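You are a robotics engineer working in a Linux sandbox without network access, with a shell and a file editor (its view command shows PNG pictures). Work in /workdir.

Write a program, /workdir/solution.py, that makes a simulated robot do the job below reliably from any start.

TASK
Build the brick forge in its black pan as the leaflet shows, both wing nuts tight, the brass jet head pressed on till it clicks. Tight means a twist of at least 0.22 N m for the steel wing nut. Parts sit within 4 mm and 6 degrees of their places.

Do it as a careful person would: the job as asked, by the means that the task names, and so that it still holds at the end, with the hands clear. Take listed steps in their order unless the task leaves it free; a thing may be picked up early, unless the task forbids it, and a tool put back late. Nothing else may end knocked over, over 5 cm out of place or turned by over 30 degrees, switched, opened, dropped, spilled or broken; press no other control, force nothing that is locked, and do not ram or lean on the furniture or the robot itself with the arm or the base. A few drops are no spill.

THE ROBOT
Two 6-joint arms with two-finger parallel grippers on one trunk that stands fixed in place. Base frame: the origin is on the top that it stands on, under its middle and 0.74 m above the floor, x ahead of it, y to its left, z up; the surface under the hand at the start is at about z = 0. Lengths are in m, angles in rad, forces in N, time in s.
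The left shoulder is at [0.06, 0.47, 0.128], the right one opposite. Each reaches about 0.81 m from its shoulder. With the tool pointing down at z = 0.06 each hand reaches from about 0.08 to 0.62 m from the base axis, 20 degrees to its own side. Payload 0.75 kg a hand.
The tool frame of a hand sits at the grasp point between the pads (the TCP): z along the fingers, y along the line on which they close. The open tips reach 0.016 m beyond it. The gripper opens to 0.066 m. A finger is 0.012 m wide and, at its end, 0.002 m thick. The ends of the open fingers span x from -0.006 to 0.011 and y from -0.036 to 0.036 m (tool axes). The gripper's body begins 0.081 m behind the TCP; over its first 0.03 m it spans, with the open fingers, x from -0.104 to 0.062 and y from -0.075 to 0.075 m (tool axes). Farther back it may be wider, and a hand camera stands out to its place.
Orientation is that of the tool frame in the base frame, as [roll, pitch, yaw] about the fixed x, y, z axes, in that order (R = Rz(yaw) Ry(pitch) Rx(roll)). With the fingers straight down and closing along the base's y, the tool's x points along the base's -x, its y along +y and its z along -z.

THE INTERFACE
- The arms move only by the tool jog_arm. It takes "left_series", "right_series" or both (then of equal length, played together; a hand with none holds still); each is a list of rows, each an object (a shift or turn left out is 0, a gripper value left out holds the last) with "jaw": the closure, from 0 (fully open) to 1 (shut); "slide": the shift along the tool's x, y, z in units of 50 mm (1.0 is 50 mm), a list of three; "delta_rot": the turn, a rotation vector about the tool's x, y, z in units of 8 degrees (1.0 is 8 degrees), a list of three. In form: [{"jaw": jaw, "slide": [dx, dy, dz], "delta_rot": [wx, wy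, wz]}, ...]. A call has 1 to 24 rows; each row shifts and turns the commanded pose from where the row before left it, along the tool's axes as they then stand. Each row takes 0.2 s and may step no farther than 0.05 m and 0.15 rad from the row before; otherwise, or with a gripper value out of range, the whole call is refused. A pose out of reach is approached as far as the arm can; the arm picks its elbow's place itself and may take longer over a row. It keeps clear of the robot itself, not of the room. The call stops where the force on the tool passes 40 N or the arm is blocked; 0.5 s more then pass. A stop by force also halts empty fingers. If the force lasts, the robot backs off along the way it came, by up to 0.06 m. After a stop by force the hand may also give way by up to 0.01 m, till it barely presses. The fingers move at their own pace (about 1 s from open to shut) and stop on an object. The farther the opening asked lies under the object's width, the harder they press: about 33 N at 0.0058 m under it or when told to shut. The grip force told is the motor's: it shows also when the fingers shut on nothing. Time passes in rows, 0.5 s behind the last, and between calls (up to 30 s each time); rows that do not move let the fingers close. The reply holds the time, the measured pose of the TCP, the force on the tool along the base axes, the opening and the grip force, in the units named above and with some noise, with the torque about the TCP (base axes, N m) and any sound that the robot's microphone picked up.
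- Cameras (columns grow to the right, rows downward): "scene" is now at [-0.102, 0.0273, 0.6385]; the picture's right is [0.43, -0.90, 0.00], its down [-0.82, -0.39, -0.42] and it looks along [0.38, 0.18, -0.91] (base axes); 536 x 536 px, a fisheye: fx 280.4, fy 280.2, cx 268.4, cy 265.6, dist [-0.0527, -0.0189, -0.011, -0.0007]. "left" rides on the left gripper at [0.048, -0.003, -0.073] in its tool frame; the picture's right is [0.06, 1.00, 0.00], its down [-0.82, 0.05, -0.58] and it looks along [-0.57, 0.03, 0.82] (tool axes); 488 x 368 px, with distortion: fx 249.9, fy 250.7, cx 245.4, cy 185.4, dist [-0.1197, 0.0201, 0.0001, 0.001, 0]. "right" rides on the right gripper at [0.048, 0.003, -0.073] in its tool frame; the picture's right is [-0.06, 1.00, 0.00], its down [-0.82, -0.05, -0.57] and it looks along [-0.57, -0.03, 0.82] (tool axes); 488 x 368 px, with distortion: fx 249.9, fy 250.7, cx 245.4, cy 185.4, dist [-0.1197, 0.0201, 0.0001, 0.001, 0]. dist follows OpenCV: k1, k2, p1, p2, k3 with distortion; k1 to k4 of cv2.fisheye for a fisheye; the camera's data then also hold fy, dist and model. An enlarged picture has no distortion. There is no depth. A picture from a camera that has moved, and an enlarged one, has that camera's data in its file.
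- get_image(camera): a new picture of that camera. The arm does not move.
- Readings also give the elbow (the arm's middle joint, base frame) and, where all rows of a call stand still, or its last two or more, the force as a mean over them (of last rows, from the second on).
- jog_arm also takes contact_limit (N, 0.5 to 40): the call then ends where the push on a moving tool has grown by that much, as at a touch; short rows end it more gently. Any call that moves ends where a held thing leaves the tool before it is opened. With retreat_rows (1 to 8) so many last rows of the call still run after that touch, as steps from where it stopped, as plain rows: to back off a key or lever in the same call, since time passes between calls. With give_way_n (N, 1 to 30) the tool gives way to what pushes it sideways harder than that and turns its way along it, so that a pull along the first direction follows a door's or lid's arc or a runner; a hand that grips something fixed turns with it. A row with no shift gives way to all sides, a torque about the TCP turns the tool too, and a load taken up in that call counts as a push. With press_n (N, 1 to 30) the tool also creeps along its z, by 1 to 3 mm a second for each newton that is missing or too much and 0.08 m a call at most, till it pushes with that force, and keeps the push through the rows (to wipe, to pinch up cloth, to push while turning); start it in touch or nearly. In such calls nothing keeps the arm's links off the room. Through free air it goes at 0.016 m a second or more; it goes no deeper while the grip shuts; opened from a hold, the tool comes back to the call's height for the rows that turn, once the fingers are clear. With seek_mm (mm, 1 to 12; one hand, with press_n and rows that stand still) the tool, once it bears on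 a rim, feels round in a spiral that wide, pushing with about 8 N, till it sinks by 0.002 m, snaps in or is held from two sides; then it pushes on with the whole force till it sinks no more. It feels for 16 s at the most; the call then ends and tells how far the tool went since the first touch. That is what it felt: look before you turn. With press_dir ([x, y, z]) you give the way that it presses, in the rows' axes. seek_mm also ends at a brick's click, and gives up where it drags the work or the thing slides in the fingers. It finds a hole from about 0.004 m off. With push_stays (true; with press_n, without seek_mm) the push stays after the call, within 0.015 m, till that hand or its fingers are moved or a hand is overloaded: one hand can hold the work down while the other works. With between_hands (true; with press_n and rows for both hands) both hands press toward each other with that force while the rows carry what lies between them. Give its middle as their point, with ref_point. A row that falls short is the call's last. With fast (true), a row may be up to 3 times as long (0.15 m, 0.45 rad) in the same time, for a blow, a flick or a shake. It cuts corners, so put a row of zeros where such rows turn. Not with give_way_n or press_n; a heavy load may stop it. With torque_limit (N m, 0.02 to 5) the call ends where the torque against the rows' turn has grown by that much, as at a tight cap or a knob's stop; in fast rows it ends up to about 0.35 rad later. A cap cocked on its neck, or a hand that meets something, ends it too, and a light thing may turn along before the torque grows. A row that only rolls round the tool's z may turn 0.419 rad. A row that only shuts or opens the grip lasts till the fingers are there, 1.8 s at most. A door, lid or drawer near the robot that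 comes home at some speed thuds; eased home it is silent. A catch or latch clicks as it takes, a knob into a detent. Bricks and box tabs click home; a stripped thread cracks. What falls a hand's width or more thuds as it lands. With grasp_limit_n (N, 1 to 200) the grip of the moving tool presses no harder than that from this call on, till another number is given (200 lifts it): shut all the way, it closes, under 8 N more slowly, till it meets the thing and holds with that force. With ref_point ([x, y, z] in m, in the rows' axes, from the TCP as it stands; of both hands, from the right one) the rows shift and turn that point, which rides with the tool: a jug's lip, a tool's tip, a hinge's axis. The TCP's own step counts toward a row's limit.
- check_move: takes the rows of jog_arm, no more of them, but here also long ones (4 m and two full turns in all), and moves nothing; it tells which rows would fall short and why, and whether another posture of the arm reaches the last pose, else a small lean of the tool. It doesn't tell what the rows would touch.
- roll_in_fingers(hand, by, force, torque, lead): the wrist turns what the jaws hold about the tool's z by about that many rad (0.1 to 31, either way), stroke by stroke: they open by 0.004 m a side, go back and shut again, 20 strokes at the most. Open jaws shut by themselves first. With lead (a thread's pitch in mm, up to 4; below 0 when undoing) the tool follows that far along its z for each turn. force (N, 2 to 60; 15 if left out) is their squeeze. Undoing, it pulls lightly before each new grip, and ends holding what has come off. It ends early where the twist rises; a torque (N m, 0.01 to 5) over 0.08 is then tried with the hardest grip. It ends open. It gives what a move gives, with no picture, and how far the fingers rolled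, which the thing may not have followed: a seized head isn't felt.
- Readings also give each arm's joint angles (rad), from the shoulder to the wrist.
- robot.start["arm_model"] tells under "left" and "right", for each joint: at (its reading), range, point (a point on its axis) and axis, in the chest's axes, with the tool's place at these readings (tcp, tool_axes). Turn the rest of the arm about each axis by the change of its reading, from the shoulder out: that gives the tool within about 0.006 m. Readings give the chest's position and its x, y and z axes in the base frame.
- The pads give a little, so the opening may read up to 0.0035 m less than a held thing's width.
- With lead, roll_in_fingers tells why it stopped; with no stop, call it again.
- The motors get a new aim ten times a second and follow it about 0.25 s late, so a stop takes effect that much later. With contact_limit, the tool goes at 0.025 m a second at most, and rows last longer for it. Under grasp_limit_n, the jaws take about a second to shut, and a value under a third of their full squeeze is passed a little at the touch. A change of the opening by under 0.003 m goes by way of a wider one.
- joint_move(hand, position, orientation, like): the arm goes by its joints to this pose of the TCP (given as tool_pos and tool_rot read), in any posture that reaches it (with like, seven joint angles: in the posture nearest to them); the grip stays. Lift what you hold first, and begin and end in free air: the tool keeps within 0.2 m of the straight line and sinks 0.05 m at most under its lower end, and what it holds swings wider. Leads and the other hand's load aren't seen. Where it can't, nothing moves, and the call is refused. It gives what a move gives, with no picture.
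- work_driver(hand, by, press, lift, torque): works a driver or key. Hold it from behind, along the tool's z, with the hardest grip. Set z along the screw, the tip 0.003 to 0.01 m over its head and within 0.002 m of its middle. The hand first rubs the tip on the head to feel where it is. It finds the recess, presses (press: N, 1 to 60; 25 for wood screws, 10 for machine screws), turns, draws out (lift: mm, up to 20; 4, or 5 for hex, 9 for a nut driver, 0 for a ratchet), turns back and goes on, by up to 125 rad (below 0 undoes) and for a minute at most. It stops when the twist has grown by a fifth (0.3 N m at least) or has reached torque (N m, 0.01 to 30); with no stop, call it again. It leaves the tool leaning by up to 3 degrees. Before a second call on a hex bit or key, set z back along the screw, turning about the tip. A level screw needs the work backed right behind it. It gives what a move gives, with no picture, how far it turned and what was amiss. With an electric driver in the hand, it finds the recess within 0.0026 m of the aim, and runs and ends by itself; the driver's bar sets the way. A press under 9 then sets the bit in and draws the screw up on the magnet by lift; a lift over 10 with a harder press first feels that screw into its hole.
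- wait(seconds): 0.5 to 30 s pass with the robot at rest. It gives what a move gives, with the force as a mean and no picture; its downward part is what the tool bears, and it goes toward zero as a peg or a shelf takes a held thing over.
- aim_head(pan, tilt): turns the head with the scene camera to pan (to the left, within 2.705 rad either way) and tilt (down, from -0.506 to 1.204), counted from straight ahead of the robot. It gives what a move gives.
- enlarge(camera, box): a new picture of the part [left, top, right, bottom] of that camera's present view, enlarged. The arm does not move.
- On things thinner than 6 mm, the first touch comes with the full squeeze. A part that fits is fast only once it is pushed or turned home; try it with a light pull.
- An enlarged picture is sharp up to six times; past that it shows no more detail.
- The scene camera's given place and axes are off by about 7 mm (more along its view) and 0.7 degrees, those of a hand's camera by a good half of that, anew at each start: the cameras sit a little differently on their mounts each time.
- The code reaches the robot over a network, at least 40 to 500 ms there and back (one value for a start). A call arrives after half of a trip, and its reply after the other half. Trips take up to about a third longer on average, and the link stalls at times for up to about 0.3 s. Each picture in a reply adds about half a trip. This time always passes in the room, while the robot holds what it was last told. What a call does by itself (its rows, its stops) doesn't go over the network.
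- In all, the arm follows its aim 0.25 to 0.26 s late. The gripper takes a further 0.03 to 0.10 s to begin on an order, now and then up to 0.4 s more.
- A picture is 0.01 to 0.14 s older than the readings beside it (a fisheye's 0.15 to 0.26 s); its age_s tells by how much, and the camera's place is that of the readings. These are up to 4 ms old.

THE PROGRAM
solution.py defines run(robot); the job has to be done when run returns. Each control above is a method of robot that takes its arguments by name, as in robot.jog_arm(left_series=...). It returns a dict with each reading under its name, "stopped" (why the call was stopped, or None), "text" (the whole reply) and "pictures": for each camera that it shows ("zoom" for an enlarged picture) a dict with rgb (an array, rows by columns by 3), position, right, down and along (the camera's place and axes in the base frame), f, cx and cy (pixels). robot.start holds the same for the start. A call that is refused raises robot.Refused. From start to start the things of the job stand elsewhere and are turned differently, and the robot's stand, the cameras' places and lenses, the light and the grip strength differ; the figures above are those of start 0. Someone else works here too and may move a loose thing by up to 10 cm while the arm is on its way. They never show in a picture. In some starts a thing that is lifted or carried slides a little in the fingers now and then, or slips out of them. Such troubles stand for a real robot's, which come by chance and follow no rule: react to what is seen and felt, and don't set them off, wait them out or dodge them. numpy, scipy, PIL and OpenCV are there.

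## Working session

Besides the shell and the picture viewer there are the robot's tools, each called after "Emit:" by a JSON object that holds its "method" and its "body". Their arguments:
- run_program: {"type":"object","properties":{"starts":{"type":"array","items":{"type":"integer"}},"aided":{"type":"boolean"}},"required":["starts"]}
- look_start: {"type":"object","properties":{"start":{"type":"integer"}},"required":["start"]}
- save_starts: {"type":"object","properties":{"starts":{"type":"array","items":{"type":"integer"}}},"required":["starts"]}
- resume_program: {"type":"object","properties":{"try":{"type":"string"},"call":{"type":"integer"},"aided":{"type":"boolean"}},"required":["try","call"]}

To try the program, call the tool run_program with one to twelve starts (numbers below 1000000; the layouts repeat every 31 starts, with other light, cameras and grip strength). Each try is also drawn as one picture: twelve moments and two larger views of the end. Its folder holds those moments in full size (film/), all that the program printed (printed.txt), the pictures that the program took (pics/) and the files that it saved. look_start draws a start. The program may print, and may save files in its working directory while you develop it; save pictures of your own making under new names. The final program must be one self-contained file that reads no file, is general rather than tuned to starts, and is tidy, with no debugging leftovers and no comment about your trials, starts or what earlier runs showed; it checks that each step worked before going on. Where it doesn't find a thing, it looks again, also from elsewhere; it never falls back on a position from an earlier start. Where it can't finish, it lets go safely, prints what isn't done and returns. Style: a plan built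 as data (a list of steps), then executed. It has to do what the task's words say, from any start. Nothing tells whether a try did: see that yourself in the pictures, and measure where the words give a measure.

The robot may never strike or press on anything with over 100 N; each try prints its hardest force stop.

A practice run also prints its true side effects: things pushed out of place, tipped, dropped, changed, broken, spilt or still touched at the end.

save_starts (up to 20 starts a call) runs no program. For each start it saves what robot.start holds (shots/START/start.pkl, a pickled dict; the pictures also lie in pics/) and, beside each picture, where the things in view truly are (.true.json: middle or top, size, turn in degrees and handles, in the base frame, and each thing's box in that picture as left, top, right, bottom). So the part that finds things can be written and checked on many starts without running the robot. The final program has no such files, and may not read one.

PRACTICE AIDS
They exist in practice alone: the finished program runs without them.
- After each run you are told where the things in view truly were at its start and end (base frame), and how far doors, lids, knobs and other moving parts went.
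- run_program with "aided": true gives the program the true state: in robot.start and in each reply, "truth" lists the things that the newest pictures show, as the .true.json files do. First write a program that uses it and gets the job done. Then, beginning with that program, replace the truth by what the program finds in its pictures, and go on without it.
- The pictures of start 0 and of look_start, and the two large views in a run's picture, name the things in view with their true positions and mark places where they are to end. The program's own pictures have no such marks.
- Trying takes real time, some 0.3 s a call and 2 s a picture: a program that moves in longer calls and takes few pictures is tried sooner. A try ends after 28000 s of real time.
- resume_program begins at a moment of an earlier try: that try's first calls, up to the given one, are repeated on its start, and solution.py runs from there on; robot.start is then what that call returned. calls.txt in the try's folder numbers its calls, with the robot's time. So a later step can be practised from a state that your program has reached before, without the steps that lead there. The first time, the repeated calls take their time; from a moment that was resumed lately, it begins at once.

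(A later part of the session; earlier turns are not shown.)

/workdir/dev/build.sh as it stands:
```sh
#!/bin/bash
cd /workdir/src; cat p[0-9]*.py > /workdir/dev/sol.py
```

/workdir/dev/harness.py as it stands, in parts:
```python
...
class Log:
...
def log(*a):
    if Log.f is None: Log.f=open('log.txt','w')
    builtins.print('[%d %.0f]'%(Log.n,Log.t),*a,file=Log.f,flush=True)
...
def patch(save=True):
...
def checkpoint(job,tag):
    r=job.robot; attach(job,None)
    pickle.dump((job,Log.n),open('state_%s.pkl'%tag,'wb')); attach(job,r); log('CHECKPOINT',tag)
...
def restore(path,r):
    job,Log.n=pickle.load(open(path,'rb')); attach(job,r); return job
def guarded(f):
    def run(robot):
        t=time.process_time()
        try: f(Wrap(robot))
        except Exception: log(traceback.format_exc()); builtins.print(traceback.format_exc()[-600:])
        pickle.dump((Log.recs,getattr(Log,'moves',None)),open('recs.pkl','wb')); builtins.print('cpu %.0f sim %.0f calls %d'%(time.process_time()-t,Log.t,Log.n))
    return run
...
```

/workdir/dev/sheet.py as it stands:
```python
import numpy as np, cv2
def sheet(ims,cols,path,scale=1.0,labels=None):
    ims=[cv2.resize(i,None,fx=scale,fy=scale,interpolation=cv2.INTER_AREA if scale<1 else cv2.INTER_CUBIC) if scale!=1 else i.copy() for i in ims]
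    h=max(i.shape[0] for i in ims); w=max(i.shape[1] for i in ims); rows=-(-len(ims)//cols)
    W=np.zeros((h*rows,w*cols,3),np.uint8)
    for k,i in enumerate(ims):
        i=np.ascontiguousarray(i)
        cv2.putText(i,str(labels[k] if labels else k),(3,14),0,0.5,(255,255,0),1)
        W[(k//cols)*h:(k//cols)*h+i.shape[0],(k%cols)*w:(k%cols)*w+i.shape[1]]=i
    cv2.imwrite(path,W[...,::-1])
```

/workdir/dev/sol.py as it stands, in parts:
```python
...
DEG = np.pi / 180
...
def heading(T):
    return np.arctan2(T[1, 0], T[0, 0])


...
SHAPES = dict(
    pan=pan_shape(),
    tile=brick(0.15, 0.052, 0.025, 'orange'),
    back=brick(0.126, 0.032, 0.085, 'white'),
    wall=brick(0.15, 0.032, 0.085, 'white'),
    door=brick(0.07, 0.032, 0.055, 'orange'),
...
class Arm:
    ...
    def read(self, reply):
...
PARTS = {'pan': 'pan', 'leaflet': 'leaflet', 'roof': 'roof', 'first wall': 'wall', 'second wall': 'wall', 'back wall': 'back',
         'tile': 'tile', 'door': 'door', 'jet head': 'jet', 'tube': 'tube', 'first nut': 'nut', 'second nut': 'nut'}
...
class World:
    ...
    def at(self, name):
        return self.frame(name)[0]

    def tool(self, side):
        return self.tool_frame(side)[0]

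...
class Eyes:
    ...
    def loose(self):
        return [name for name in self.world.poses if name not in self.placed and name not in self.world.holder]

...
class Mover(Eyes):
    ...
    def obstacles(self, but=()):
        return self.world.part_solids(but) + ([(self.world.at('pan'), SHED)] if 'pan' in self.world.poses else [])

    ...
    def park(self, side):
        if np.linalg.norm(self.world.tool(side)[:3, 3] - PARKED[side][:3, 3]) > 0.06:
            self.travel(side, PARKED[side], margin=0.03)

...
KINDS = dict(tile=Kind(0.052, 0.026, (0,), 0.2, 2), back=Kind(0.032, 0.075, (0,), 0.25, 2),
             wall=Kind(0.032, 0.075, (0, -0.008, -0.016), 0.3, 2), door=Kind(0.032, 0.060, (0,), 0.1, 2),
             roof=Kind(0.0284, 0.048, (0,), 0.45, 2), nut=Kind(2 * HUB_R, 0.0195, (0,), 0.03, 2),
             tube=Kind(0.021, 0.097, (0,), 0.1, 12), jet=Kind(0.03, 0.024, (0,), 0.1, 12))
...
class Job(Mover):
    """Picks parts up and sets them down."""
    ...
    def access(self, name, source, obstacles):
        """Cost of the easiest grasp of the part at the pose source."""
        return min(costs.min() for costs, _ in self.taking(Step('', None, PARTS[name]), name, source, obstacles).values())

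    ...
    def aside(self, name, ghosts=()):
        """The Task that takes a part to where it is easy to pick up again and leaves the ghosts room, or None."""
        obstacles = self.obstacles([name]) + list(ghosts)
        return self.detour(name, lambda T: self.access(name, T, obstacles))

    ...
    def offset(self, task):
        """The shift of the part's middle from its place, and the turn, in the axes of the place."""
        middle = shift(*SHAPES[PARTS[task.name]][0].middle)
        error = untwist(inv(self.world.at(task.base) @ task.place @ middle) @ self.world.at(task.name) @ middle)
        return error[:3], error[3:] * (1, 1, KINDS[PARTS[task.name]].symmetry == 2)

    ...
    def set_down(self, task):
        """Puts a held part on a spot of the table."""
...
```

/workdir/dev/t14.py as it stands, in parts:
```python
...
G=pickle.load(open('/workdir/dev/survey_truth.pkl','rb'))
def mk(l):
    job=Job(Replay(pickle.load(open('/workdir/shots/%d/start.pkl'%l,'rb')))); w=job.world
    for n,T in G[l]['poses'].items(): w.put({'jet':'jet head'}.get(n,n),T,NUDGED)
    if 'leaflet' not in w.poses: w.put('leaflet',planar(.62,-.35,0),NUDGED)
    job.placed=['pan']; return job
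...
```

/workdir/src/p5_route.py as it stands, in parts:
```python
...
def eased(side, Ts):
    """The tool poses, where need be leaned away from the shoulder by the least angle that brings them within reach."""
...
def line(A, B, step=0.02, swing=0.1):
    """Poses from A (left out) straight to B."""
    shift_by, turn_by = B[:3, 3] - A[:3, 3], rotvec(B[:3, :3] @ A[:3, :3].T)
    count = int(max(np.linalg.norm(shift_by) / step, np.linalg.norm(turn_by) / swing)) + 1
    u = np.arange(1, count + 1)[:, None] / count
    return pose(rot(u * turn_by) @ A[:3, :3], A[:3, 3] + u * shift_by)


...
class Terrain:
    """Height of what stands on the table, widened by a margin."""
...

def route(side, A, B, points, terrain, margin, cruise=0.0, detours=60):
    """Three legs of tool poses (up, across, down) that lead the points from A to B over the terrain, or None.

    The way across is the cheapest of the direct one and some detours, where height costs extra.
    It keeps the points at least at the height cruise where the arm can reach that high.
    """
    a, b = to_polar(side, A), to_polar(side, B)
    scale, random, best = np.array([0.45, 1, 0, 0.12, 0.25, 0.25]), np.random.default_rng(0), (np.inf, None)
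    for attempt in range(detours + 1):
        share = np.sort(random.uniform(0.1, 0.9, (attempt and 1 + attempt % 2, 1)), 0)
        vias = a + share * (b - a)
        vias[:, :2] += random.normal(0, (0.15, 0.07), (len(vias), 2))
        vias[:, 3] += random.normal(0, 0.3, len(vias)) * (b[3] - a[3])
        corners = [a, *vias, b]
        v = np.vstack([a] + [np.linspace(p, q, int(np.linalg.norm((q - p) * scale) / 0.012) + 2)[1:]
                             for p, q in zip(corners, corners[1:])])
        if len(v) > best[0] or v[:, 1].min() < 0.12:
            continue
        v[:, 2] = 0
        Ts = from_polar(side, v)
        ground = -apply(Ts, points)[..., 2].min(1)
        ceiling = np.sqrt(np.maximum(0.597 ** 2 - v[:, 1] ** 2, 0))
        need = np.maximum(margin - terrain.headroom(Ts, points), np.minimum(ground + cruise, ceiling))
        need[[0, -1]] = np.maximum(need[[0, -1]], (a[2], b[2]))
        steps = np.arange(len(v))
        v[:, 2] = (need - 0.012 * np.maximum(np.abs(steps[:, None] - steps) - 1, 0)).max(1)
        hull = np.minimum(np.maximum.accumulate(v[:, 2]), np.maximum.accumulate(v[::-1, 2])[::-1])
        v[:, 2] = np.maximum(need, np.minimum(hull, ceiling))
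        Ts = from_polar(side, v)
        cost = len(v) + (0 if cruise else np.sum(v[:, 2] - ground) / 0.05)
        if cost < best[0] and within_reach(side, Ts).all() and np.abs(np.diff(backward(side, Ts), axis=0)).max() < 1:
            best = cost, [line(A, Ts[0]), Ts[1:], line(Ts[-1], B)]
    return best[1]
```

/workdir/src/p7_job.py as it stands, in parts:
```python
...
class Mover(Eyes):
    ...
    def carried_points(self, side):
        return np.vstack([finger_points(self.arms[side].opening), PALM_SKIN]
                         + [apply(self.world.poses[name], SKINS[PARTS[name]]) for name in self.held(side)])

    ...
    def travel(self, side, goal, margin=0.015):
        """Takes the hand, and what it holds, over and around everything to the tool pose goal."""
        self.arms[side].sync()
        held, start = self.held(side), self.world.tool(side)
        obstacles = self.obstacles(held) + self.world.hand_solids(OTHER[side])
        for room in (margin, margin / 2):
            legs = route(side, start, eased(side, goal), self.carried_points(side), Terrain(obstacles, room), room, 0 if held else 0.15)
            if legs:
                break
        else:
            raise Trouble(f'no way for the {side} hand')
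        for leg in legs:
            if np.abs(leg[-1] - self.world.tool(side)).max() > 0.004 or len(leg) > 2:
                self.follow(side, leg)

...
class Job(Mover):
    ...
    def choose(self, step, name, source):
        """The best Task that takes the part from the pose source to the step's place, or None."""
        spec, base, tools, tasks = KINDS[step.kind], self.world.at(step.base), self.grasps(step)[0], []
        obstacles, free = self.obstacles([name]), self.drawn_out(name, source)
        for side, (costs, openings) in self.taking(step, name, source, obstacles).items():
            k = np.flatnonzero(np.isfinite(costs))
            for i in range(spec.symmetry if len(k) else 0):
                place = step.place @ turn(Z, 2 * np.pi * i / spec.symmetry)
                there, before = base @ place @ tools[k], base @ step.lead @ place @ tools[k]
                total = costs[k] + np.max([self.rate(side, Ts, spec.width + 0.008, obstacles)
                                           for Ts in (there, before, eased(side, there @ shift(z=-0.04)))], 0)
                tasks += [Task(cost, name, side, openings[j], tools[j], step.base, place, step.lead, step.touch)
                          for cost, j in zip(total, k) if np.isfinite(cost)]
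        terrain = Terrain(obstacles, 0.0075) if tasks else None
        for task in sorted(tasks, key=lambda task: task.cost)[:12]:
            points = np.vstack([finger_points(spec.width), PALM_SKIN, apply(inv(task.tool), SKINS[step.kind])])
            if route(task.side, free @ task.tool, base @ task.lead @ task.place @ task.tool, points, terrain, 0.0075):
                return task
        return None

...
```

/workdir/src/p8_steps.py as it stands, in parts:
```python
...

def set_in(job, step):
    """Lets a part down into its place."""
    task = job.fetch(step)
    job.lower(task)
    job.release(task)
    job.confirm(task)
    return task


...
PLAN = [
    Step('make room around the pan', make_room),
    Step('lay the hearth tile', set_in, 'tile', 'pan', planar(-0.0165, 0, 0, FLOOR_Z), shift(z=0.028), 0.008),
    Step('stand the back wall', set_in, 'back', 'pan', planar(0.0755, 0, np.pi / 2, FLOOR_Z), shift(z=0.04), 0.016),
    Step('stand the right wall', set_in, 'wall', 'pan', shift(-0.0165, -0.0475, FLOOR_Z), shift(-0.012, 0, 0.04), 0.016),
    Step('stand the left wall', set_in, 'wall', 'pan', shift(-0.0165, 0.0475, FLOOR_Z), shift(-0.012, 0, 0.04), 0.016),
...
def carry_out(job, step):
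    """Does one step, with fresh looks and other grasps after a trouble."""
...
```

```bash
cd /workdir && python3 - <<'EOF'
p='src/p5_route.py'; s=open(p).read()
s=s.replace('''def route(side, A, B, points, terrain, margin, cruise=0.0, detours=60):
    """Three legs of tool poses (up, across, down) that lead the points from A to B over the terrain, or None.

    The way across is the cheapest of the direct one and some detours, where height costs extra.''','''def routes(side, A, B, points, terrain, margin, cruise=0.0, detours=60):
    """Yields ever better routes that lead the points from A to B over the terrain: three legs of tool poses each.

    The legs go up, across and down.  The way across is the direct one or a detour, and height costs extra.''')
s=s.replace("np.random.default_rng(0), (np.inf, None)","np.random.default_rng(0), np.inf")
s=s.replace("if len(v) > best[0] or","if len(v) > best or").replace("if cost < best[0] and within","if cost < best and within")
s=s.replace('''            best = cost, [line(A, Ts[0]), Ts[1:], line(Ts[-1], B)]
    return best[1]
''','''            best = cost
            yield [line(A, Ts[0]), Ts[1:], line(Ts[-1], B)]
''')
open(p,'w').write(s)
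p='src/p7_job.py'; s=open(p).read()
s=s.replace('''            legs = route(side, start, eased(side, goal), self.carried_points(side), Terrain(obstacles, room), room, 0 if held else 0.15)
            if legs:
                break''','''            found = list(routes(side, start, eased(side, goal), self.carried_points(side), Terrain(obstacles, room), room,
                                cruise=0 if held else 0.15))
            if found:
                break''').replace("for leg in legs:","for leg in found[-1]:")
s=s.replace("if route(task.side, free @ task.tool, base @ task.lead @ task.place @ task.tool, points, terrain, 0.0075):","if any(routes(task.side, free @ task.tool, base @ task.lead @ task.place @ task.tool, points, terrain, 0.0075)):")
open(p,'w').write(s)
EOF
bash dev/build.sh; cd dev; export OMP_NUM_THREADS=1 OPENBLAS_NUM_THREADS=1; (timeout 550 python3 t14.py 0 1 2 3 4 5 6 7 8 9 > /tmp/a.txt 2>&1 &  timeout 550 python3 t14.py 10 11 12 13 14 15 16 17 18 19 > /tmp/b.txt 2>&1; wait); cat /tmp/a.txt /tmp/b.txt
```

```text
0 8s  | tile L-0(1.1) | back L-34(0.6) | wall L-34(0.7) | wall L-20(0.6) | roof R-20(0.3) | nut L-0(0.1) | nut L-0(0.4)[second nut]>[ 0.17 -0.  ]>R-0(0.1) | tube R-34(0.6) | jet R-27(1.2) | door L-0(1.0)
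1 21s  | tile R-20(1.2) | back L-41(0.8) | wall L-0(0.9)[first wall]>[0.2  0.12]>R-20(0.6) | wall L-20(0.6) | roof R-10(0.2) | nut L-0(0.8) | nut R-0(0.6n) | tube R-20(0.3) | jet R-20(0.5) | door L-34(2.1) out[-8.  2.][door]>[0.2  0.12]>L-0(1.0)
2 14s  | tile L-0(2.3) out[-20.  20.] | back L-27(0.6) | wall L-34(0.7) | wall L-20(0.6) | roof R-20(0.3) | nut L-0(0.1) | nut L-10(0.5)[second nut]>[ 0.2  -0.09]>R-0(0.1) | tube R-34(0.6) | jet R-27(0.7) | door R-0(1.0)
3 7s  | tile L-0(1.0) out[0. 8.] | back L-10(0.2) | wall L-20(0.6) | wall L-20(0.6) | roof R-20(0.3) out[ -7. -27.] | nut L-0(0.1) | nut R-0(1.3) | tube R-34(0.6) | jet R-34(0.8) | door R-0(1.0)
4 8s  | tile R-0(1.0) | back L-27(0.6) | wall L-34(0.7) | wall L-20(0.6) | roof R-20(0.3) out[-6. -6.] | nut L-0(0.1) | nut L-0(0.5)[second nut]>[ 0.17 -0.09]>R-0(0.1) | tube R-34(0.6) | jet R-27(0.7) | door R-0(1.0)
5 20s  | tile L-20(1.3) | back L-41(0.8) | wall L-0(0.9)[first wall]>[0.2  0.09]>R-20(0.6) | wall L-20(0.6) | roof R-10(0.2) | nut L-0(0.8) | nut R-0(0.1) | tube R-20(0.3) | jet R-20(0.5) | door L-0(1.0)
6 6s  | tile L-0(1.1) | back L-34(0.6) | wall L-34(0.7) | wall L-20(0.6) | roof R-20(0.3) | nut L-0(0.1) | nut R-0(0.1) | tube R-34(0.6) | jet R-27(0.7) | door R-0(1.0)
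7 10s  | tile L-0(1.1) | back L-27(0.6) | wall R-20(0.6) | wall L-20(0.6) | roof R-20(0.3) | nut L-0(0.1) | nut L-0(0.7)[second nut]>[0.17 0.09]>R-0(0.4) | tube R-34(0.6) | jet R-27(0.7) | door L-0(1.0)
8 8s  | tile L-0(1.0) | back L-34(1.3n) | wall L-34(0.7) | wall L-20(0.6) | roof R-20(0.3) | nut L-0(0.1) | nut L27(1.3)[first nut]>[ 0.17 -0.09]>R-0(0.1) | tube R-34(0.6) | jet R-27(0.7) | door R-0(1.0)
9 8s  | tile L-0(1.0) | back L-27(0.6) | wall L-34(0.7) | wall L-20(0.6) | roof R-20(0.3) out[  0. -72.] | nut L-0(0.1) | nut L-27(2.7n)[second nut]>[ 0.14 -0.12]>R-0(0.1) | tube R-34(0.6) | jet L-27(0.7) | door R-0(1.0)
10 10s  | tile L-0(1.0) | back L-27(0.6) | wall R-20(0.6) | wall L-20(0.6) | roof R-20(0.3) out[ 17. -62.] | nut L-0(0.1) | nut L-41(2.7n)[first nut]>[ 0.2  -0.09]>R-0(0.1) | tube R-34(0.7) | jet R-27(0.7) | door R-0(1.0)
11 18s  | tile R-0(1.0) | back L-34(0.6) | wall L-34(0.7) | wall L-20(0.6) | roof R-20(0.3) | nut L-0(0.1) | nut R-0(0.1) | tube R-34(0.6) | jet R34(2.4) | door R-0(1.0)
12 19s  | tile L-0(1.9) out[ 6. 10.] | back L-27(0.6) | wall L-34(0.7) | wall L-20(0.6) | roof R-20(0.3) out[-11. -11.] | nut L-0(0.1) | nut L-0(0.4)[second nut]>[ 0.2  -0.03]>R-0(0.1) | tube R-34(0.6) | jet R-27(0.7) | door R-0(1.0)
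13 11s  | tile L-0(1.0) | back L-20(0.3) | wall L-20(0.6) | wall L-20(0.6) | roof R-27(0.5) | nut L-0(0.1) | nut L-0(1.3)[second nut]>[0.17 0.09]>R-0(1.0) | tube L-20(0.3) | jet L-20(0.5) | door R-0(1.0)
14 33s  | tile R-0(1.0) | back L-41(0.8) | wall L-0(0.9)[first wall]>[ 0.17 -0.06]>R-20(0.6) | wall L-20(0.6) | roof R-10(0.2) | nut L-0(0.8) | nut L-10(0.6)[second nut]>[ 0.2  -0.09]>R-0(0.1) | tube R-20(0.3) | jet R-41(2.2) out[ -6. -10.] | door R-0(1.0)
15 7s  | tile L-0(1.1) | back L-27(0.6) | wall L-34(0.7) | wall L-20(0.6) | roof R-20(0.3) out[-19. -70.] | nut L-0(0.1) | nut L-10(0.7)[first nut]>[ 0.2  -0.09]>R-0(0.1) | tube R-34(0.6) | jet R-27(0.7) | door R-0(1.0)
16 18s  | tile L-0(1.0) | back L-27(0.6) | wall R-20(0.6) | wall L-20(0.6) | roof R-20(0.3) | nut L-0(0.1) | nut L-20(0.7)[second nut]>[ 0.2  -0.09]>R-0(0.1) | tube R-34(0.6) | jet R-0(1.0)[jet head]>[ 0.17 -0.09]>R-27(0.7) | door R-0(1.0)
17 7s  | tile L-0(1.0) | back L-34(0.6) | wall L-20(0.6) | wall L-20(0.6) | roof R-27(0.5) | nut L-0(0.1) | nut L-0(1.4)[second nut]>[0.17 0.09]>R-0(1.1) | tube R-41(0.7) | jet L-20(0.5) | door R-0(1.0)
18 7s  | tile L-0(1.1) | back L-34(0.6) | wall L-34(0.7) | wall L-20(0.6) | roof R-20(0.3) | nut L-0(0.1) | nut R-0(0.1) | tube R-34(0.6) | jet R-27(0.7) | door R-0(1.0)
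19 12s  | tile L-20(1.8) | back L-34(0.6) | wall L-34(0.7) | wall L-20(0.6) | roof R-20(0.3) | nut L-0(0.1) | nut L-0(0.7)[second nut]>[0.17 0.09]>R-0(0.4) | tube R-34(0.6) | jet R-27(0.7) | door R-0(1.0)
```

```bash
cd /workdir/dev; export OMP_NUM_THREADS=1 OPENBLAS_NUM_THREADS=1; cat > /tmp/q.py <<'EOF'
import sys; sys.path.insert(0,'/workdir/dev')
from t14 import *
for l in (9,10,11,14,2,12,19,1):
    job=mk(l); ghosts, frames = [], dict(pan=job.world.at('pan')); s=''
    for later in (later for later in PLAN if later.lead is not None):
        for name in (name for name in job.loose() if PARTS[name] == later.kind):
            now, then = (job.access(name, job.world.at(name), job.obstacles([name]) + more) for more in ([], ghosts))
            if then>.9: s+=' | %s %s %.0f: %.1f %.1f'%(name,job.world.at(name)[:2,3].round(3),heading(job.world.at(name))/DEG,now,then)
        frames[later.kind] = frames[later.base] @ later.place
        ghosts.append((frames[later.kind], SHAPES[later.kind]))
    print(l,job.world.at('pan')[:2,3].round(3),s)
EOF
python3 /tmp/q.py
```

```text
9 [0.39 0.  ]  | second nut [0.16 0.37] -156: 2.4 2.4 | second nut [0.16 0.37] -156: 2.4 2.4
10 [0.39 0.  ]  | first nut [0.52 0.05] -106: 2.3 2.3 | first nut [0.52 0.05] -106: 2.3 2.3
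11 [ 0.39 -0.  ]  | jet head [ 0.13 -0.36] 32: 1.4 1.4
14 [ 0.39 -0.05]  | jet head [ 0.34 -0.17] -109: 2.0 2.0
2 [ 0.39 -0.  ]  | tile [0.37 0.15] -23: 1.2 1.2 | second nut [0.61 0.29] 19: inf inf | second nut [0.61 0.29] 19: inf inf
12 [ 0.39 -0.  ] 
19 [ 0.39 -0.  ] 
1 [ 0.39 -0.05] 
```

```bash
cd /workdir/dev; export OMP_NUM_THREADS=1 OPENBLAS_NUM_THREADS=1; cat > /tmp/q.py <<'EOF'
import sys; sys.path.insert(0,'/workdir/dev')
from t14 import *
for l in range(20):
    job=mk(l); ghosts, frames = [], dict(pan=job.world.at('pan')); s=''
    bare=job.obstacles([n for n in job.loose() if n!='leaflet'])
    for later in (later for later in PLAN if later.lead is not None):
        for name in (name for name in job.loose() if PARTS[name] == later.kind):
            now, b, then = (job.access(name, job.world.at(name), o) for o in (job.obstacles([name]),bare,bare+ghosts))
            if max(then,now)>.9: s+=' | %s %s %.0f: %.1f %.1f %.1f'%(name,job.world.at(name)[:2,3].round(3),heading(job.world.at(name))/DEG,now,b,then)
        frames[later.kind] = frames[later.base] @ later.place
        ghosts.append((frames[later.kind], SHAPES[later.kind]))
    print(l,job.world.at('pan')[:2,3].round(3),s)
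EOF
python3 /tmp/q.py; python3 - <<'EOF'
import sys; sys.path.insert(0,'/workdir/dev')
from t14 import *
for l in (9,10):
  print({n:T[:3,3].round(3).tolist() for n,T in G[l]['poses'].items()})
EOF
```

```text
0 [ 0.39 -0.  ]  | jet head [ 0.23 -0.06] -38: 0.9 0.9 1.0
1 [ 0.39 -0.05] 
2 [ 0.39 -0.  ]  | tile [0.37 0.15] -23: 1.2 1.2 1.2 | second nut [0.61 0.29] 19: inf 0.2 0.2 | second nut [0.61 0.29] 19: inf 0.2 0.2
3 [0.34 0.05]  | first nut [0.17 0.09] 129: 1.2 1.2 1.2 | first nut [0.17 0.09] 129: 1.2 1.2 1.2
4 [ 0.39 -0.  ] 
5 [ 0.39 -0.05] 
6 [ 0.39 -0.  ] 
7 [ 0.39 -0.  ] 
8 [ 0.39 -0.  ]  | back wall [0.58 0.09] 1: 1.3 0.6 0.6 | first nut [0.4  0.14] 119: 0.9 0.7 1.0
9 [0.39 0.  ]  | second nut [0.16 0.37] -156: 2.4 2.4 2.4 | second nut [0.16 0.37] -156: 2.4 2.4 2.4
10 [0.39 0.  ]  | first nut [0.52 0.05] -106: 2.3 2.3 2.3 | first nut [0.52 0.05] -106: 2.3 2.3 2.3
11 [ 0.39 -0.  ]  | jet head [ 0.13 -0.36] 32: 1.4 1.4 1.4
12 [ 0.39 -0.  ] 
13 [0.39 0.05] 
14 [ 0.39 -0.05]  | jet head [ 0.34 -0.17] -109: 2.0 2.0 2.0
15 [ 0.39 -0.  ] 
16 [ 0.39 -0.  ] 
17 [0.39 0.05] 
18 [ 0.39 -0.  ] 
19 [ 0.39 -0.  ] 
{'tile': [0.454, 0.228, -0.0], 'back wall': [0.155, 0.041, -0.0], 'first wall': [0.243, 0.261, -0.0], 'second wall': [0.535, 0.369, 0.0], 'door': [0.063, -0.213, -0.0], 'roof': [0.356, -0.144, 0.0], 'tube': [0.181, -0.206, 0.0], 'first nut': [0.327, 0.385, 0.0], 'second nut': [0.162, 0.374, 0.0], 'jet': [0.178, -0.059, 0.0], 'pan': [0.387, 0.0, 0.0]}
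{'tile': [0.16, -0.061, -0.0], 'back wall': [0.597, 0.262, -0.0], 'first wall': [0.148, 0.125, -0.0], 'second wall': [0.326, 0.38, 0.0], 'door': [0.207, -0.208, 0.0], 'roof': [0.371, -0.154, 0.0], 'tube': [0.193, -0.394, 0.0], 'first nut': [0.516, 0.054, 0.0], 'second nut': [0.185, 0.288, 0.0], 'jet': [0.336, -0.494, 0.0], 'leaflet': [0.623, -0.342, 0.0], 'pan': [0.387, 0.0, 0.0]}
```

```bash
cd /workdir && python3 - <<'EOF'
p='src/p8_steps.py'; s=open(p).read()
a=s.index('    ghosts, frames = [], dict'); b=s.index('def set_in')
s=s[:a]+'''    bare = job.obstacles([name for name in job.loose() if PARTS[name] in KINDS])
    ghosts, frames = [], dict(pan=job.world.at('pan'))
    for later in (later for later in PLAN if later.lead is not None):
        for name in (name for name in job.loose() if PARTS[name] == later.kind):
            now, then = (job.access(name, job.world.at(name), obstacles) for obstacles in (bare, bare + ghosts))
            task = job.aside(name, ghosts) if then > max(now + 0.5, 1.6) else None
            if task:
                job.set_down(job.pick(task))
        frames[later.kind] = frames[later.base] @ later.place
        ghosts.append((frames[later.kind], SHAPES[later.kind]))


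'''+s[b:]
open(p,'w').write(s)
EOF
bash dev/build.sh; cat dev/dv.py | head -60; cat >> dev/harness.py <<'EOF'

def full(resume=None,stop=None):
    """the whole program with a log; resume=(run,tag) goes on from a checkpoint"""
    patch(); carry=sol.carry_out
    def carry2(job,step):
        if stop is not None and len(job.done)>=stop: raise SystemError('stop')
        log('STEP',step.title); carry(job,step); checkpoint(job,len(job.done))
        t=job.done[-1]
        if t: o=job.offset(t); log('OFFSET',t.name,(o[0]*1e3).round(1).tolist(),(o[1]/DEG).round(1).tolist())
    sol.carry_out=carry2
    pick=Job.pick
    def pick2(s,t):
        log('PICK',t.name,t.side,'cost %.1f lean %.0f open %.3f'%(t.cost,np.arcsin(t.tool[2,0])/DEG,t.opening),'at',s.world.at(t.name)[:3,3].round(3).tolist(),'%.0f'%(heading(s.world.at(t.name))/DEG)); return pick(s,t)
    Job.pick=pick2
    def pr(*a): log('PRINT',*a); builtins.print('[%d]'%Log.n,*a)
    sol.print=pr
    def go(robot):
        if not resume: return sol.run(robot)
        job=restore(glob.glob('/workdir/runs/%s*'%resume[0])[0]+'/state_%s.pkl'%resume[1],robot)
        for a in job.arms.values(): a.read(robot.start)
        for step in sol.PLAN[len(job.done):]: sol.carry_out(job,step)
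        for side in job.arms: job.park(side)
    return guarded(go)
EOF
cat > solution.py <<'EOF'
import sys; sys.path.insert(0,'/workdir/dev')
from harness import *
run=full()
EOF
```

```text
"""development helpers"""
import pickle,time,json,glob,os
import numpy as np, cv2
from sheet import sheet
import sol
from sol import *
np.set_printoptions(precision=2,suppress=True,linewidth=200)
KIND={'orange hearth tile':('tile',90),'back wall brick':('back',0),'long wall brick':('wall',90),'orange door brick':('door',0),'forge roof':('roof',90),'burner tube':('tube',0),'steel wing nut':('nut',0),'brass jet head':('jet',0),'leaflet':('leaflet',90)}
def truth_poses(truth):
    out=[]
    for t in truth:
        k,a=KIND[t['name']]; out.append((k,planar(*t['centre'][:2],(t['yaw']+a)*DEG,t['foot_top_z'][0]),t))
    return out
def put_truth(w,truth,cov=None):
    for k,T,t in truth_poses(truth):
        n=next(n for n in PARTS if PARTS[n]==k and n not in w.poses); w.put(n,T,spread(np.array([3,3,.2]),np.array([.1,.1,2])) if cov is None else cov)
def overlay(w,v,names=None,sc=2,hands=True,gamma=.75):
    im=cv2.resize((255*(v.rgb/255.)**gamma).astype(np.uint8),None,fx=sc,fy=sc,interpolation=cv2.INTER_CUBIC)
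    def dots(px,c):
        for u in px:
            x,y=np.round((u+.5)*sc-.5).astype(int); im[y:y+1+(sc>1),x:x+1+(sc>1)]=c
    for n in names or w.poses:
        dots(v.edges(w.at(n),SHAPES[PARTS[n]],w.scene(v.camera,[n]),400).pixels,(0,255,255))
    if hands:
        g=np.mgrid[0:v.size[1]:2,0:v.size[0]:2][::-1].reshape(2,-1).T
        d,o,c=v.cast(g.astype(float),[x for s in w.arms for x in w.arm_solids(s,v.camera)])
        o=o.reshape(len(range(0,v.size[1],2)),-1); e=np.zeros(o.shape,bool); e[1:]|=o[1:]!=o[:-1]; e[:,1:]|=o[:,1:]!=o[:,:-1]
        dots(np.maximum(g[e.ravel()]-.5,0),(255,0,255))
    return im
class Replay:
    def __init__(s,start): s.start=start
    def enlarge(s,**k): return s.next
```

Emit:
{"method": "run_program", "body": {"starts": [0]}}

```text
start 0: the program ran to its end; ended at 661 s after 434 calls; force stops 0; side effects: bf nut2 is still touched; picture: runs/021_start0/film.png
truly, at the start (base frame, m): orange hearth tile middle [0.443, 0.178, 0.013], turned 71.0 degrees; back wall brick middle [0.579, 0.315, 0.043], turned -83.0 degrees; long wall brick middle [0.308, 0.299, 0.043], turned -101.0 degrees; long wall brick middle [0.291, 0.393, 0.043], turned -93.0 degrees; orange door brick middle [0.165, 0.109, 0.028], turned 103.0 degrees; forge roof middle [0.355, -0.26, 0.031], turned 173.0 degrees; burner tube middle [0.168, -0.312, 0.058], turned -127.0 degrees; steel wing nut middle [0.117, 0.005, 0.013], turned 21.0 degrees; steel wing nut middle [0.027, 0.262, 0.013], turned -72.0 degrees; brass jet head middle [0.233, -0.058, 0.027], turned -38.0 degrees; leaflet middle [0.601, -0.355, 0.133], turned -91.0 degrees
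truly, at the end (base frame, m): orange hearth tile middle [0.37, 0.0, 0.041], turned 90.0 degrees; back wall brick middle [0.462, 0.001, 0.071], turned -90.0 degrees; long wall brick middle [0.37, -0.047, 0.071], turned -90.0 degrees; long wall brick middle [0.369, 0.048, 0.071], turned -90.0 degrees; orange door brick middle [0.165, 0.109, 0.028], turned 103.0 degrees; forge roof middle [0.388, 0.0, 0.144], turned 90.0 degrees; burner tube middle [0.168, -0.312, 0.058], turned -127.0 degrees; steel wing nut middle [0.508, 0.091, 0.013], turned 149.0 degrees; steel wing nut middle [0.386, 0.087, 0.165], turned 99.0 degrees; brass jet head middle [0.233, -0.058, 0.027], turned -38.0 degrees; leaflet middle [0.601, -0.355, 0.133], turned -91.0 degrees
[293] start the left wing nut: the rows must be a list of 1 to 24 entries
[294] start the left wing nut: row 1 steps farther than a row can; nothing moved
[344] start the left wing nut: the rows must be a list of 1 to 24 entries
[345] start the left wing nut: row 1 steps farther than a row can; nothing moved
[382] start the left wing nut: the fingers did not close on the second nut
[427] start the left wing nut: the rows must be a list of 1 to 24 entries
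[427] Stopped: could not start the left wing nut.  Not done: start the left wing nut, tighten the left wing nut, start the right wing nut, tighten the right wing nut, put the burner tube in, press the jet head on, lean the door into its slot, push the door upright
[428] The hands are not clear: row 1 steps farther than a row can; nothing moved
cpu 103 sim 661 calls 428
```

```bash
cd /workdir && grep -v "  mv" runs/021_start0/log.txt | cut -c1-220 | head -120
```

```text
[15 55] look right | pan 0.85/123 [-15.1, -0.9, 7.4, 1.0, -0.0, -1.4]
[18 60] look right | pan 0.86/148 [1.7, -1.3, 4.2, 0.3, -0.7, -0.1]
[21 66] look right | pan 0.86/131 [-1.0, -1.3, -1.4, -0.1, -0.2, -0.1]
[27 88] look left | pan 0.81/143 [-9.6, -1.6, 3.3, -0.4, 1.4, 2.8]
[29 93] look left | pan 0.84/148 [-3.4, 2.8, -1.3, 0.3, 0.8, 0.3]
[31 98] look left | pan 0.87/132 
[31 98] STEP make room around the pan
[31 98] CHECKPOINT 1
[31 98] STEP lay the hearth tile
[31 98] PICK tile left cost 1.1 lean -0 open 0.066 at [0.452, 0.182, -0.0] 161
[35 108] look left | pan 0.60/145 [-1.9, 1.5, -0.2, -0.0, -0.1, -0.0] | tile 0.97/164 [-0.7, 0.1, -2.0, 0.2, 0.1, -0.1]
[36 108] look scene | pan 0.88/113  | tile 0.95/119 
[44 117] look left | pan 0.56/15  | tile 0.89/154 [-2.2, 0.2, -0.3, -0.2, -0.4, -0.2]
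[45 117] look scene | pan 0.86/113  | tile 0.53/118 [1.7, -0.7, 0.5, 0.3, 0.6, 0.1]
[49 125] look left | pan 0.85/66 [0.3, 0.5, 1.9, -0.1, -0.0, -0.0] | tile 0.92/152 
[50 125] look scene | pan 0.78/312  | tile 0.84/160 
[55 130] look left | pan 0.81/64  | tile 0.93/152 
[56 130] look scene | pan 0.77/311  | tile 0.84/160 
[66 141] look left | pan 0.79/57  | tile 0.93/154 
[67 141] look scene | pan 0.76/302  | tile 0.80/131 
[71 146] look left | pan 0.78/97  | tile 1.00/169 [0.0, -0.9, -1.5, -0.2, 0.4, 0.1]
[72 146] look scene | pan 0.78/336  | tile 0.93/165 
[72 146] CHECKPOINT 2
[72 146] OFFSET tile [-1.5, 0.7, -2.3] [-0.0, 0.1, 0.1]
[72 146] STEP stand the back wall
[72 146] PICK back wall left cost 0.6 lean -34 open 0.052 at [0.588, 0.319, -0.0] 97
[78 161] look left | pan 0.23/20  | back wall 0.93/131 [0.7, 3.6, -3.9, 0.1, 0.1, 0.5]
[79 161] look scene | back wall 0.82/140 [0.1, -3.1, 0.1, -0.1, -0.0, -0.2]
[88 171] look left | back wall 0.56/109 
[89 171] look scene | back wall 0.94/140 [-0.1, -1.9, -0.3, -1.1, -0.2, -0.2]
[94 181] look left | pan 0.95/42  | tile 1.00/17  | back wall 0.50/111 
[95 181] look scene | pan 0.79/347  | tile 0.96/183  | back wall 0.95/142 [-0.7, -1.0, -1.7, -0.2, -0.2, 0.0]
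[99 185] look left | pan 0.94/43  | tile 1.00/19  | back wall 0.48/109 [1.3, -0.3, 1.7, -0.2, 0.3, -0.0]
[100 185] look scene | pan 0.79/349  | tile 0.94/183  | back wall 0.97/143 
[109 195] look left | pan 0.91/41  | tile 0.95/33  | back wall 0.49/114 [3.3, -0.1, 1.5, -0.1, 0.4, 0.1]
[110 195] look scene | pan 0.77/346  | tile 0.95/183  | back wall 0.92/93 
[114 201] look left | pan 0.93/57  | tile 0.89/75  | back wall 0.84/114 [0.6, -0.4, 1.5, -0.1, 0.9, -0.3]
[115 201] look scene | pan 0.78/345  | tile 0.94/158  | back wall 0.78/135 [0.4, -1.1, -0.2, -0.6, -0.6, -0.2]
[115 201] CHECKPOINT 3
[115 201] OFFSET back wall [0.8, -0.0, -1.8] [-0.0, 0.5, -0.2]
[115 201] STEP stand the right wall
[115 201] PICK first wall left cost 0.7 lean -34 open 0.052 at [0.315, 0.302, -0.0] 170
[121 214] look left | pan 0.52/55 [0.9, -0.5, 1.2, -0.1, 0.1, 0.2] | tile 0.95/20 [0.5, -0.3, 1.3, 0.1, 0.1, -0.1] | first wall 0.87/137 [-0.5, 1.0, -0.3, -0.0, 0.2, -0.1]
[122 214] look scene | first wall 0.84/108 
[131 224] look left | pan 0.48/32 [-0.5, 0.2, -1.1, 0.0, 0.0, -0.0] | first wall 0.56/116 [-5.2, -0.1, 0.6, -0.2, -0.2, -0.2]
[132 224] look scene | first wall 0.56/130 [1.3, -0.6, -0.5, 0.1, 0.0, 0.1]
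[136 237] look left | pan 0.93/94 [-0.9, 1.6, 0.3, -0.0, 0.1, 0.0] | back wall 1.00/19  | first wall 0.51/119 [-2.0, -0.5, -0.0, -0.5, -0.1, -0.0]
[137 237] look scene | pan 0.71/170  | tile 0.78/58  | first wall 0.52/37 
[144 244] look left | pan 0.94/91  | tile 0.38/16  | back wall 1.00/18  | first wall 0.49/119 
[145 244] look scene | pan 0.75/171  | tile 0.79/61  | first wall 0.62/38 
[156 256] look left | pan 0.89/85  | tile 0.34/45  | back wall 0.86/24 [-0.4, 0.4, 1.1, -0.0, 0.1, -0.0] | first wall 0.64/53 [7.4, 0.3, -0.5, 0.2, -5.8, 0.2]
[157 256] look scene | pan 0.74/166  | tile 0.68/47  | first wall 0.78/42 [4.5, -0.7, -0.2, -0.2, 0.1, -0.1]
[162 261] look left | pan 0.92/73  | first wall 0.57/101 [1.4, 0.3, 0.1, 0.2, -0.0, 0.0]
[163 261] look scene | pan 0.75/158  | tile 0.92/40  | first wall 0.90/27 
[171 271] look left | pan 0.91/146  | tile 0.99/48  | back wall 0.97/56  | first wall 0.82/107 
[172 271] look scene | pan 0.71/128  | back wall 1.00/41 
[172 271] CHECKPOINT 4
[172 271] OFFSET first wall [-1.4, 0.9, -1.9] [-0.3, 0.5, 0.3]
[172 271] STEP stand the left wall
[172 271] PICK second wall left cost 0.6 lean -20 open 0.052 at [0.298, 0.397, -0.0] -3
[178 287] look left | second wall 0.92/169 [-0.7, -1.8, -0.6, 0.0, -0.2, -0.3]
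[179 287] look scene | second wall 0.87/119 [0.4, 1.3, -0.1, 0.0, 0.1, 0.2]
[188 296] look left | second wall 0.72/154 
[189 296] look scene | second wall 0.91/133 
[194 309] look left | tile 1.00/40  | first wall 0.86/27 [0.1, -0.4, 1.1, -0.4, -0.1, 0.1] | second wall 0.69/149 
[195 309] look scene | pan 0.77/271  | tile 0.51/134  | back wall 0.93/44  | first wall 0.64/136  | second wall 0.91/74 
[199 312] look left | tile 1.00/36  | first wall 0.98/14  | second wall 0.68/145 
[200 312] look scene | pan 0.76/285  | tile 0.52/134  | back wall 0.99/38  | first wall 0.66/137  | second wall 0.82/84 
[210 324] look left | pan 0.82/41  | tile 0.97/43  | back wall 0.97/41  | first wall 0.94/26  | second wall 0.89/149 [-1.1, -0.3, -1.3, 0.3, 0.1, -0.0]
[211 324] look scene | pan 0.75/285  | tile 0.45/136  | back wall 0.99/20  | first wall 0.67/137  | second wall 0.50/93 
[211 324] CHECKPOINT 5
[211 324] OFFSET second wall [-0.1, 0.5, -2.2] [0.2, 0.1, -0.1]
[211 324] STEP lay the roof on
[211 324] PICK roof right cost 0.3 lean -20 open 0.048 at [0.365, -0.257, 0.0] 83
[221 351] look right | pan 0.50/42 [-1.4, -1.3, -2.7, -0.2, -0.1, 0.1] | first wall 0.98/58 [3.8, 1.0, -0.7, -0.1, 0.1, 0.1] | second wall 0.99/39  | roof 0.92/138 [-4.2, -2.7, 0.2, -0.3, 0.1, -0.2]
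[222 351] look scene | roof 0.83/209 [2.8, 2.1, -0.5, -0.1, -0.2, 0.2]
[231 361] look right | pan 0.59/32  | first wall 0.97/22 [0.4, 0.7, 2.3, -0.1, -0.0, -0.0] | roof 0.80/147 [1.9, -1.6, -1.1, -0.5, 0.0, -0.1]
[232 361] look scene | roof 0.81/217 [-0.7, -1.0, 0.1, 0.3, -0.1, 0.5]
[237 373] look right | roof 0.80/147 
[238 373] look scene | pan 0.79/289  | tile 0.56/96  | first wall 0.59/70  | second wall 0.57/71  | roof 0.66/171 [-0.1, 2.3, 0.9, 0.3, -0.8, 0.1]
[243 378] look right | roof 0.79/151 
[244 378] look scene | pan 0.81/285  | tile 0.60/88  | first wall 0.53/63  | second wall 0.53/64  | roof 0.66/173 
[255 391] look right | roof 0.78/152 
[256 391] look scene | pan 0.80/301  | tile 0.45/72  | first wall 0.46/48  | second wall 0.51/49  | roof 0.73/164 
[260 396] look right | pan 0.64/15  | roof 0.84/148 [1.3, 0.1, 0.8, 0.1, 0.1, 0.4]
[261 396] look scene | pan 0.79/298  | tile 0.45/71  | first wall 0.52/38  | second wall 0.56/49  | roof 0.77/205 [0.3, -0.0, 1.3, 0.2, -0.6, 0.1]
[261 396] CHECKPOINT 6
[261 396] OFFSET roof [1.8, -0.6, 0.3] [0.1, -1.0, -0.0]
[261 396] STEP start the left wing nut
[261 396] PICK first nut left cost 0.1 lean -0 open 0.039 at [0.033, 0.264, -0.0] 109
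[272 431] look left | pan 0.34/8 [-0.3, -0.6, 1.0, -0.1, -0.0, -0.0] | first nut 0.96/126 [-2.8, 1.9, -0.1, -0.0, 0.0, -0.4]
[273 431] look scene | first nut 0.88/103 [2.2, -1.1, 0.1, -0.0, -0.0, -0.0]
[282 440] look left | first nut 0.89/163 [-0.3, 0.0, 1.4, -0.1, 1.2, -0.4]
[283 440] look scene | first nut 0.85/16 
[288 455] look left | pan 0.94/43  | roof 0.94/130 [0.1, 0.7, -0.3, -0.3, 1.2, -0.0] | first nut 0.86/170 [-0.3, -0.1, 0.5, -0.1, 2.5, -0.3]
[289 455] look scene | pan 0.80/305  | tile 0.55/71  | first wall 0.51/38  | second wall 0.57/49  | roof 0.71/254  | first nut 0.95/18 
[293 461] PRINT start the left wing nut: the rows must be a list of 1 to 24 entries
[294 462] PRINT start the left wing nut: row 1 steps farther than a row can; nothing moved
[300 470] look left | pan 0.49/95 [0.6, 1.4, -0.4, -0.0, -0.0, -0.0] | first nut 0.83/171 [-0.1, -0.0, 0.1, 0.2, 1.5, 0.4]
[301 470] look scene | pan 0.86/136  | second wall 0.79/23  | roof 0.75/76  | first nut 0.80/96 
[307 479] look left | pan 0.42/99 [-0.9, 0.9, -1.3, 0.0, 0.0, -0.1] | first nut 0.91/145 [-0.6, 1.4, -0.1, 0.0, 0.0, -0.1]
[308 479] look scene | pan 0.87/144  | second wall 0.71/24  | roof 0.74/75  | first nut 0.89/142 
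[316 496] PICK second nut left cost 0.1 lean -0 open 0.039 at [0.123, 0.006, -0.0] 21
[322 515] look left | pan 0.56/50  | tile 0.98/44 [0.3, 0.5, 1.2, 0.0, 0.0, -0.0] | second wall 0.89/33  | second nut 0.90/128 
[323 515] look scene | second nut 0.81/124 
[334 526] look left | pan 0.45/37  | second wall 0.93/6  | second nut 0.69/172 [0.0, -0.1, 0.8, -0.0, -2.5, 0.3]
[335 526] look scene
[340 536] look left | pan 0.93/44  | roof 0.88/127  | second nut 0.86/170 
[341 536] look scene | pan 0.80/305  | tile 0.55/72  | first wall 0.44/48  | second wall 0.60/49  | roof 0.70/253  | second nut 0.97/16 
[344 542] PRINT start the left wing nut: the rows must be a list of 1 to 24 entries
[345 543] PRINT start the left wing nut: row 1 steps farther than a row can; nothing moved
[351 550] look left | pan 0.54/82  | second nut 0.83/170 [0.7, 0.0, -0.7, 0.2, -2.2, -0.0]
[352 550] look scene | pan 0.89/69  | second wall 0.55/26  | roof 0.70/93  | second nut 0.89/39 
[358 559] look left | pan 0.50/87  | second nut 0.91/118 [-3.3, -0.3, -0.6, 0.0, 0.0, -0.2]
[359 559] look scene | pan 0.92/72  | second wall 0.64/34  | roof 0.72/96  | second nut 0.84/147 
[367 578] PICK second nut left cost 0.1 lean -0 open 0.039 at [0.502, 0.178, -0.0] 135
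[372 590] look left | pan 0.55/87 [-0.3, 1.0, 0.2, -0.0, 0.0, -0.0] | second nut 0.94/136 
[373 590] look scene | pan 0.91/75  | second wall 0.64/35  | roof 0.71/96  | second nut 0.87/146 
[382 600] PRINT start the left wing nut: the fingers did not close on the second nut
[397 618] PICK first nut left cost 0.3 lean -0 open 0.039 at [0.381, 0.18, 0.0] -135
```

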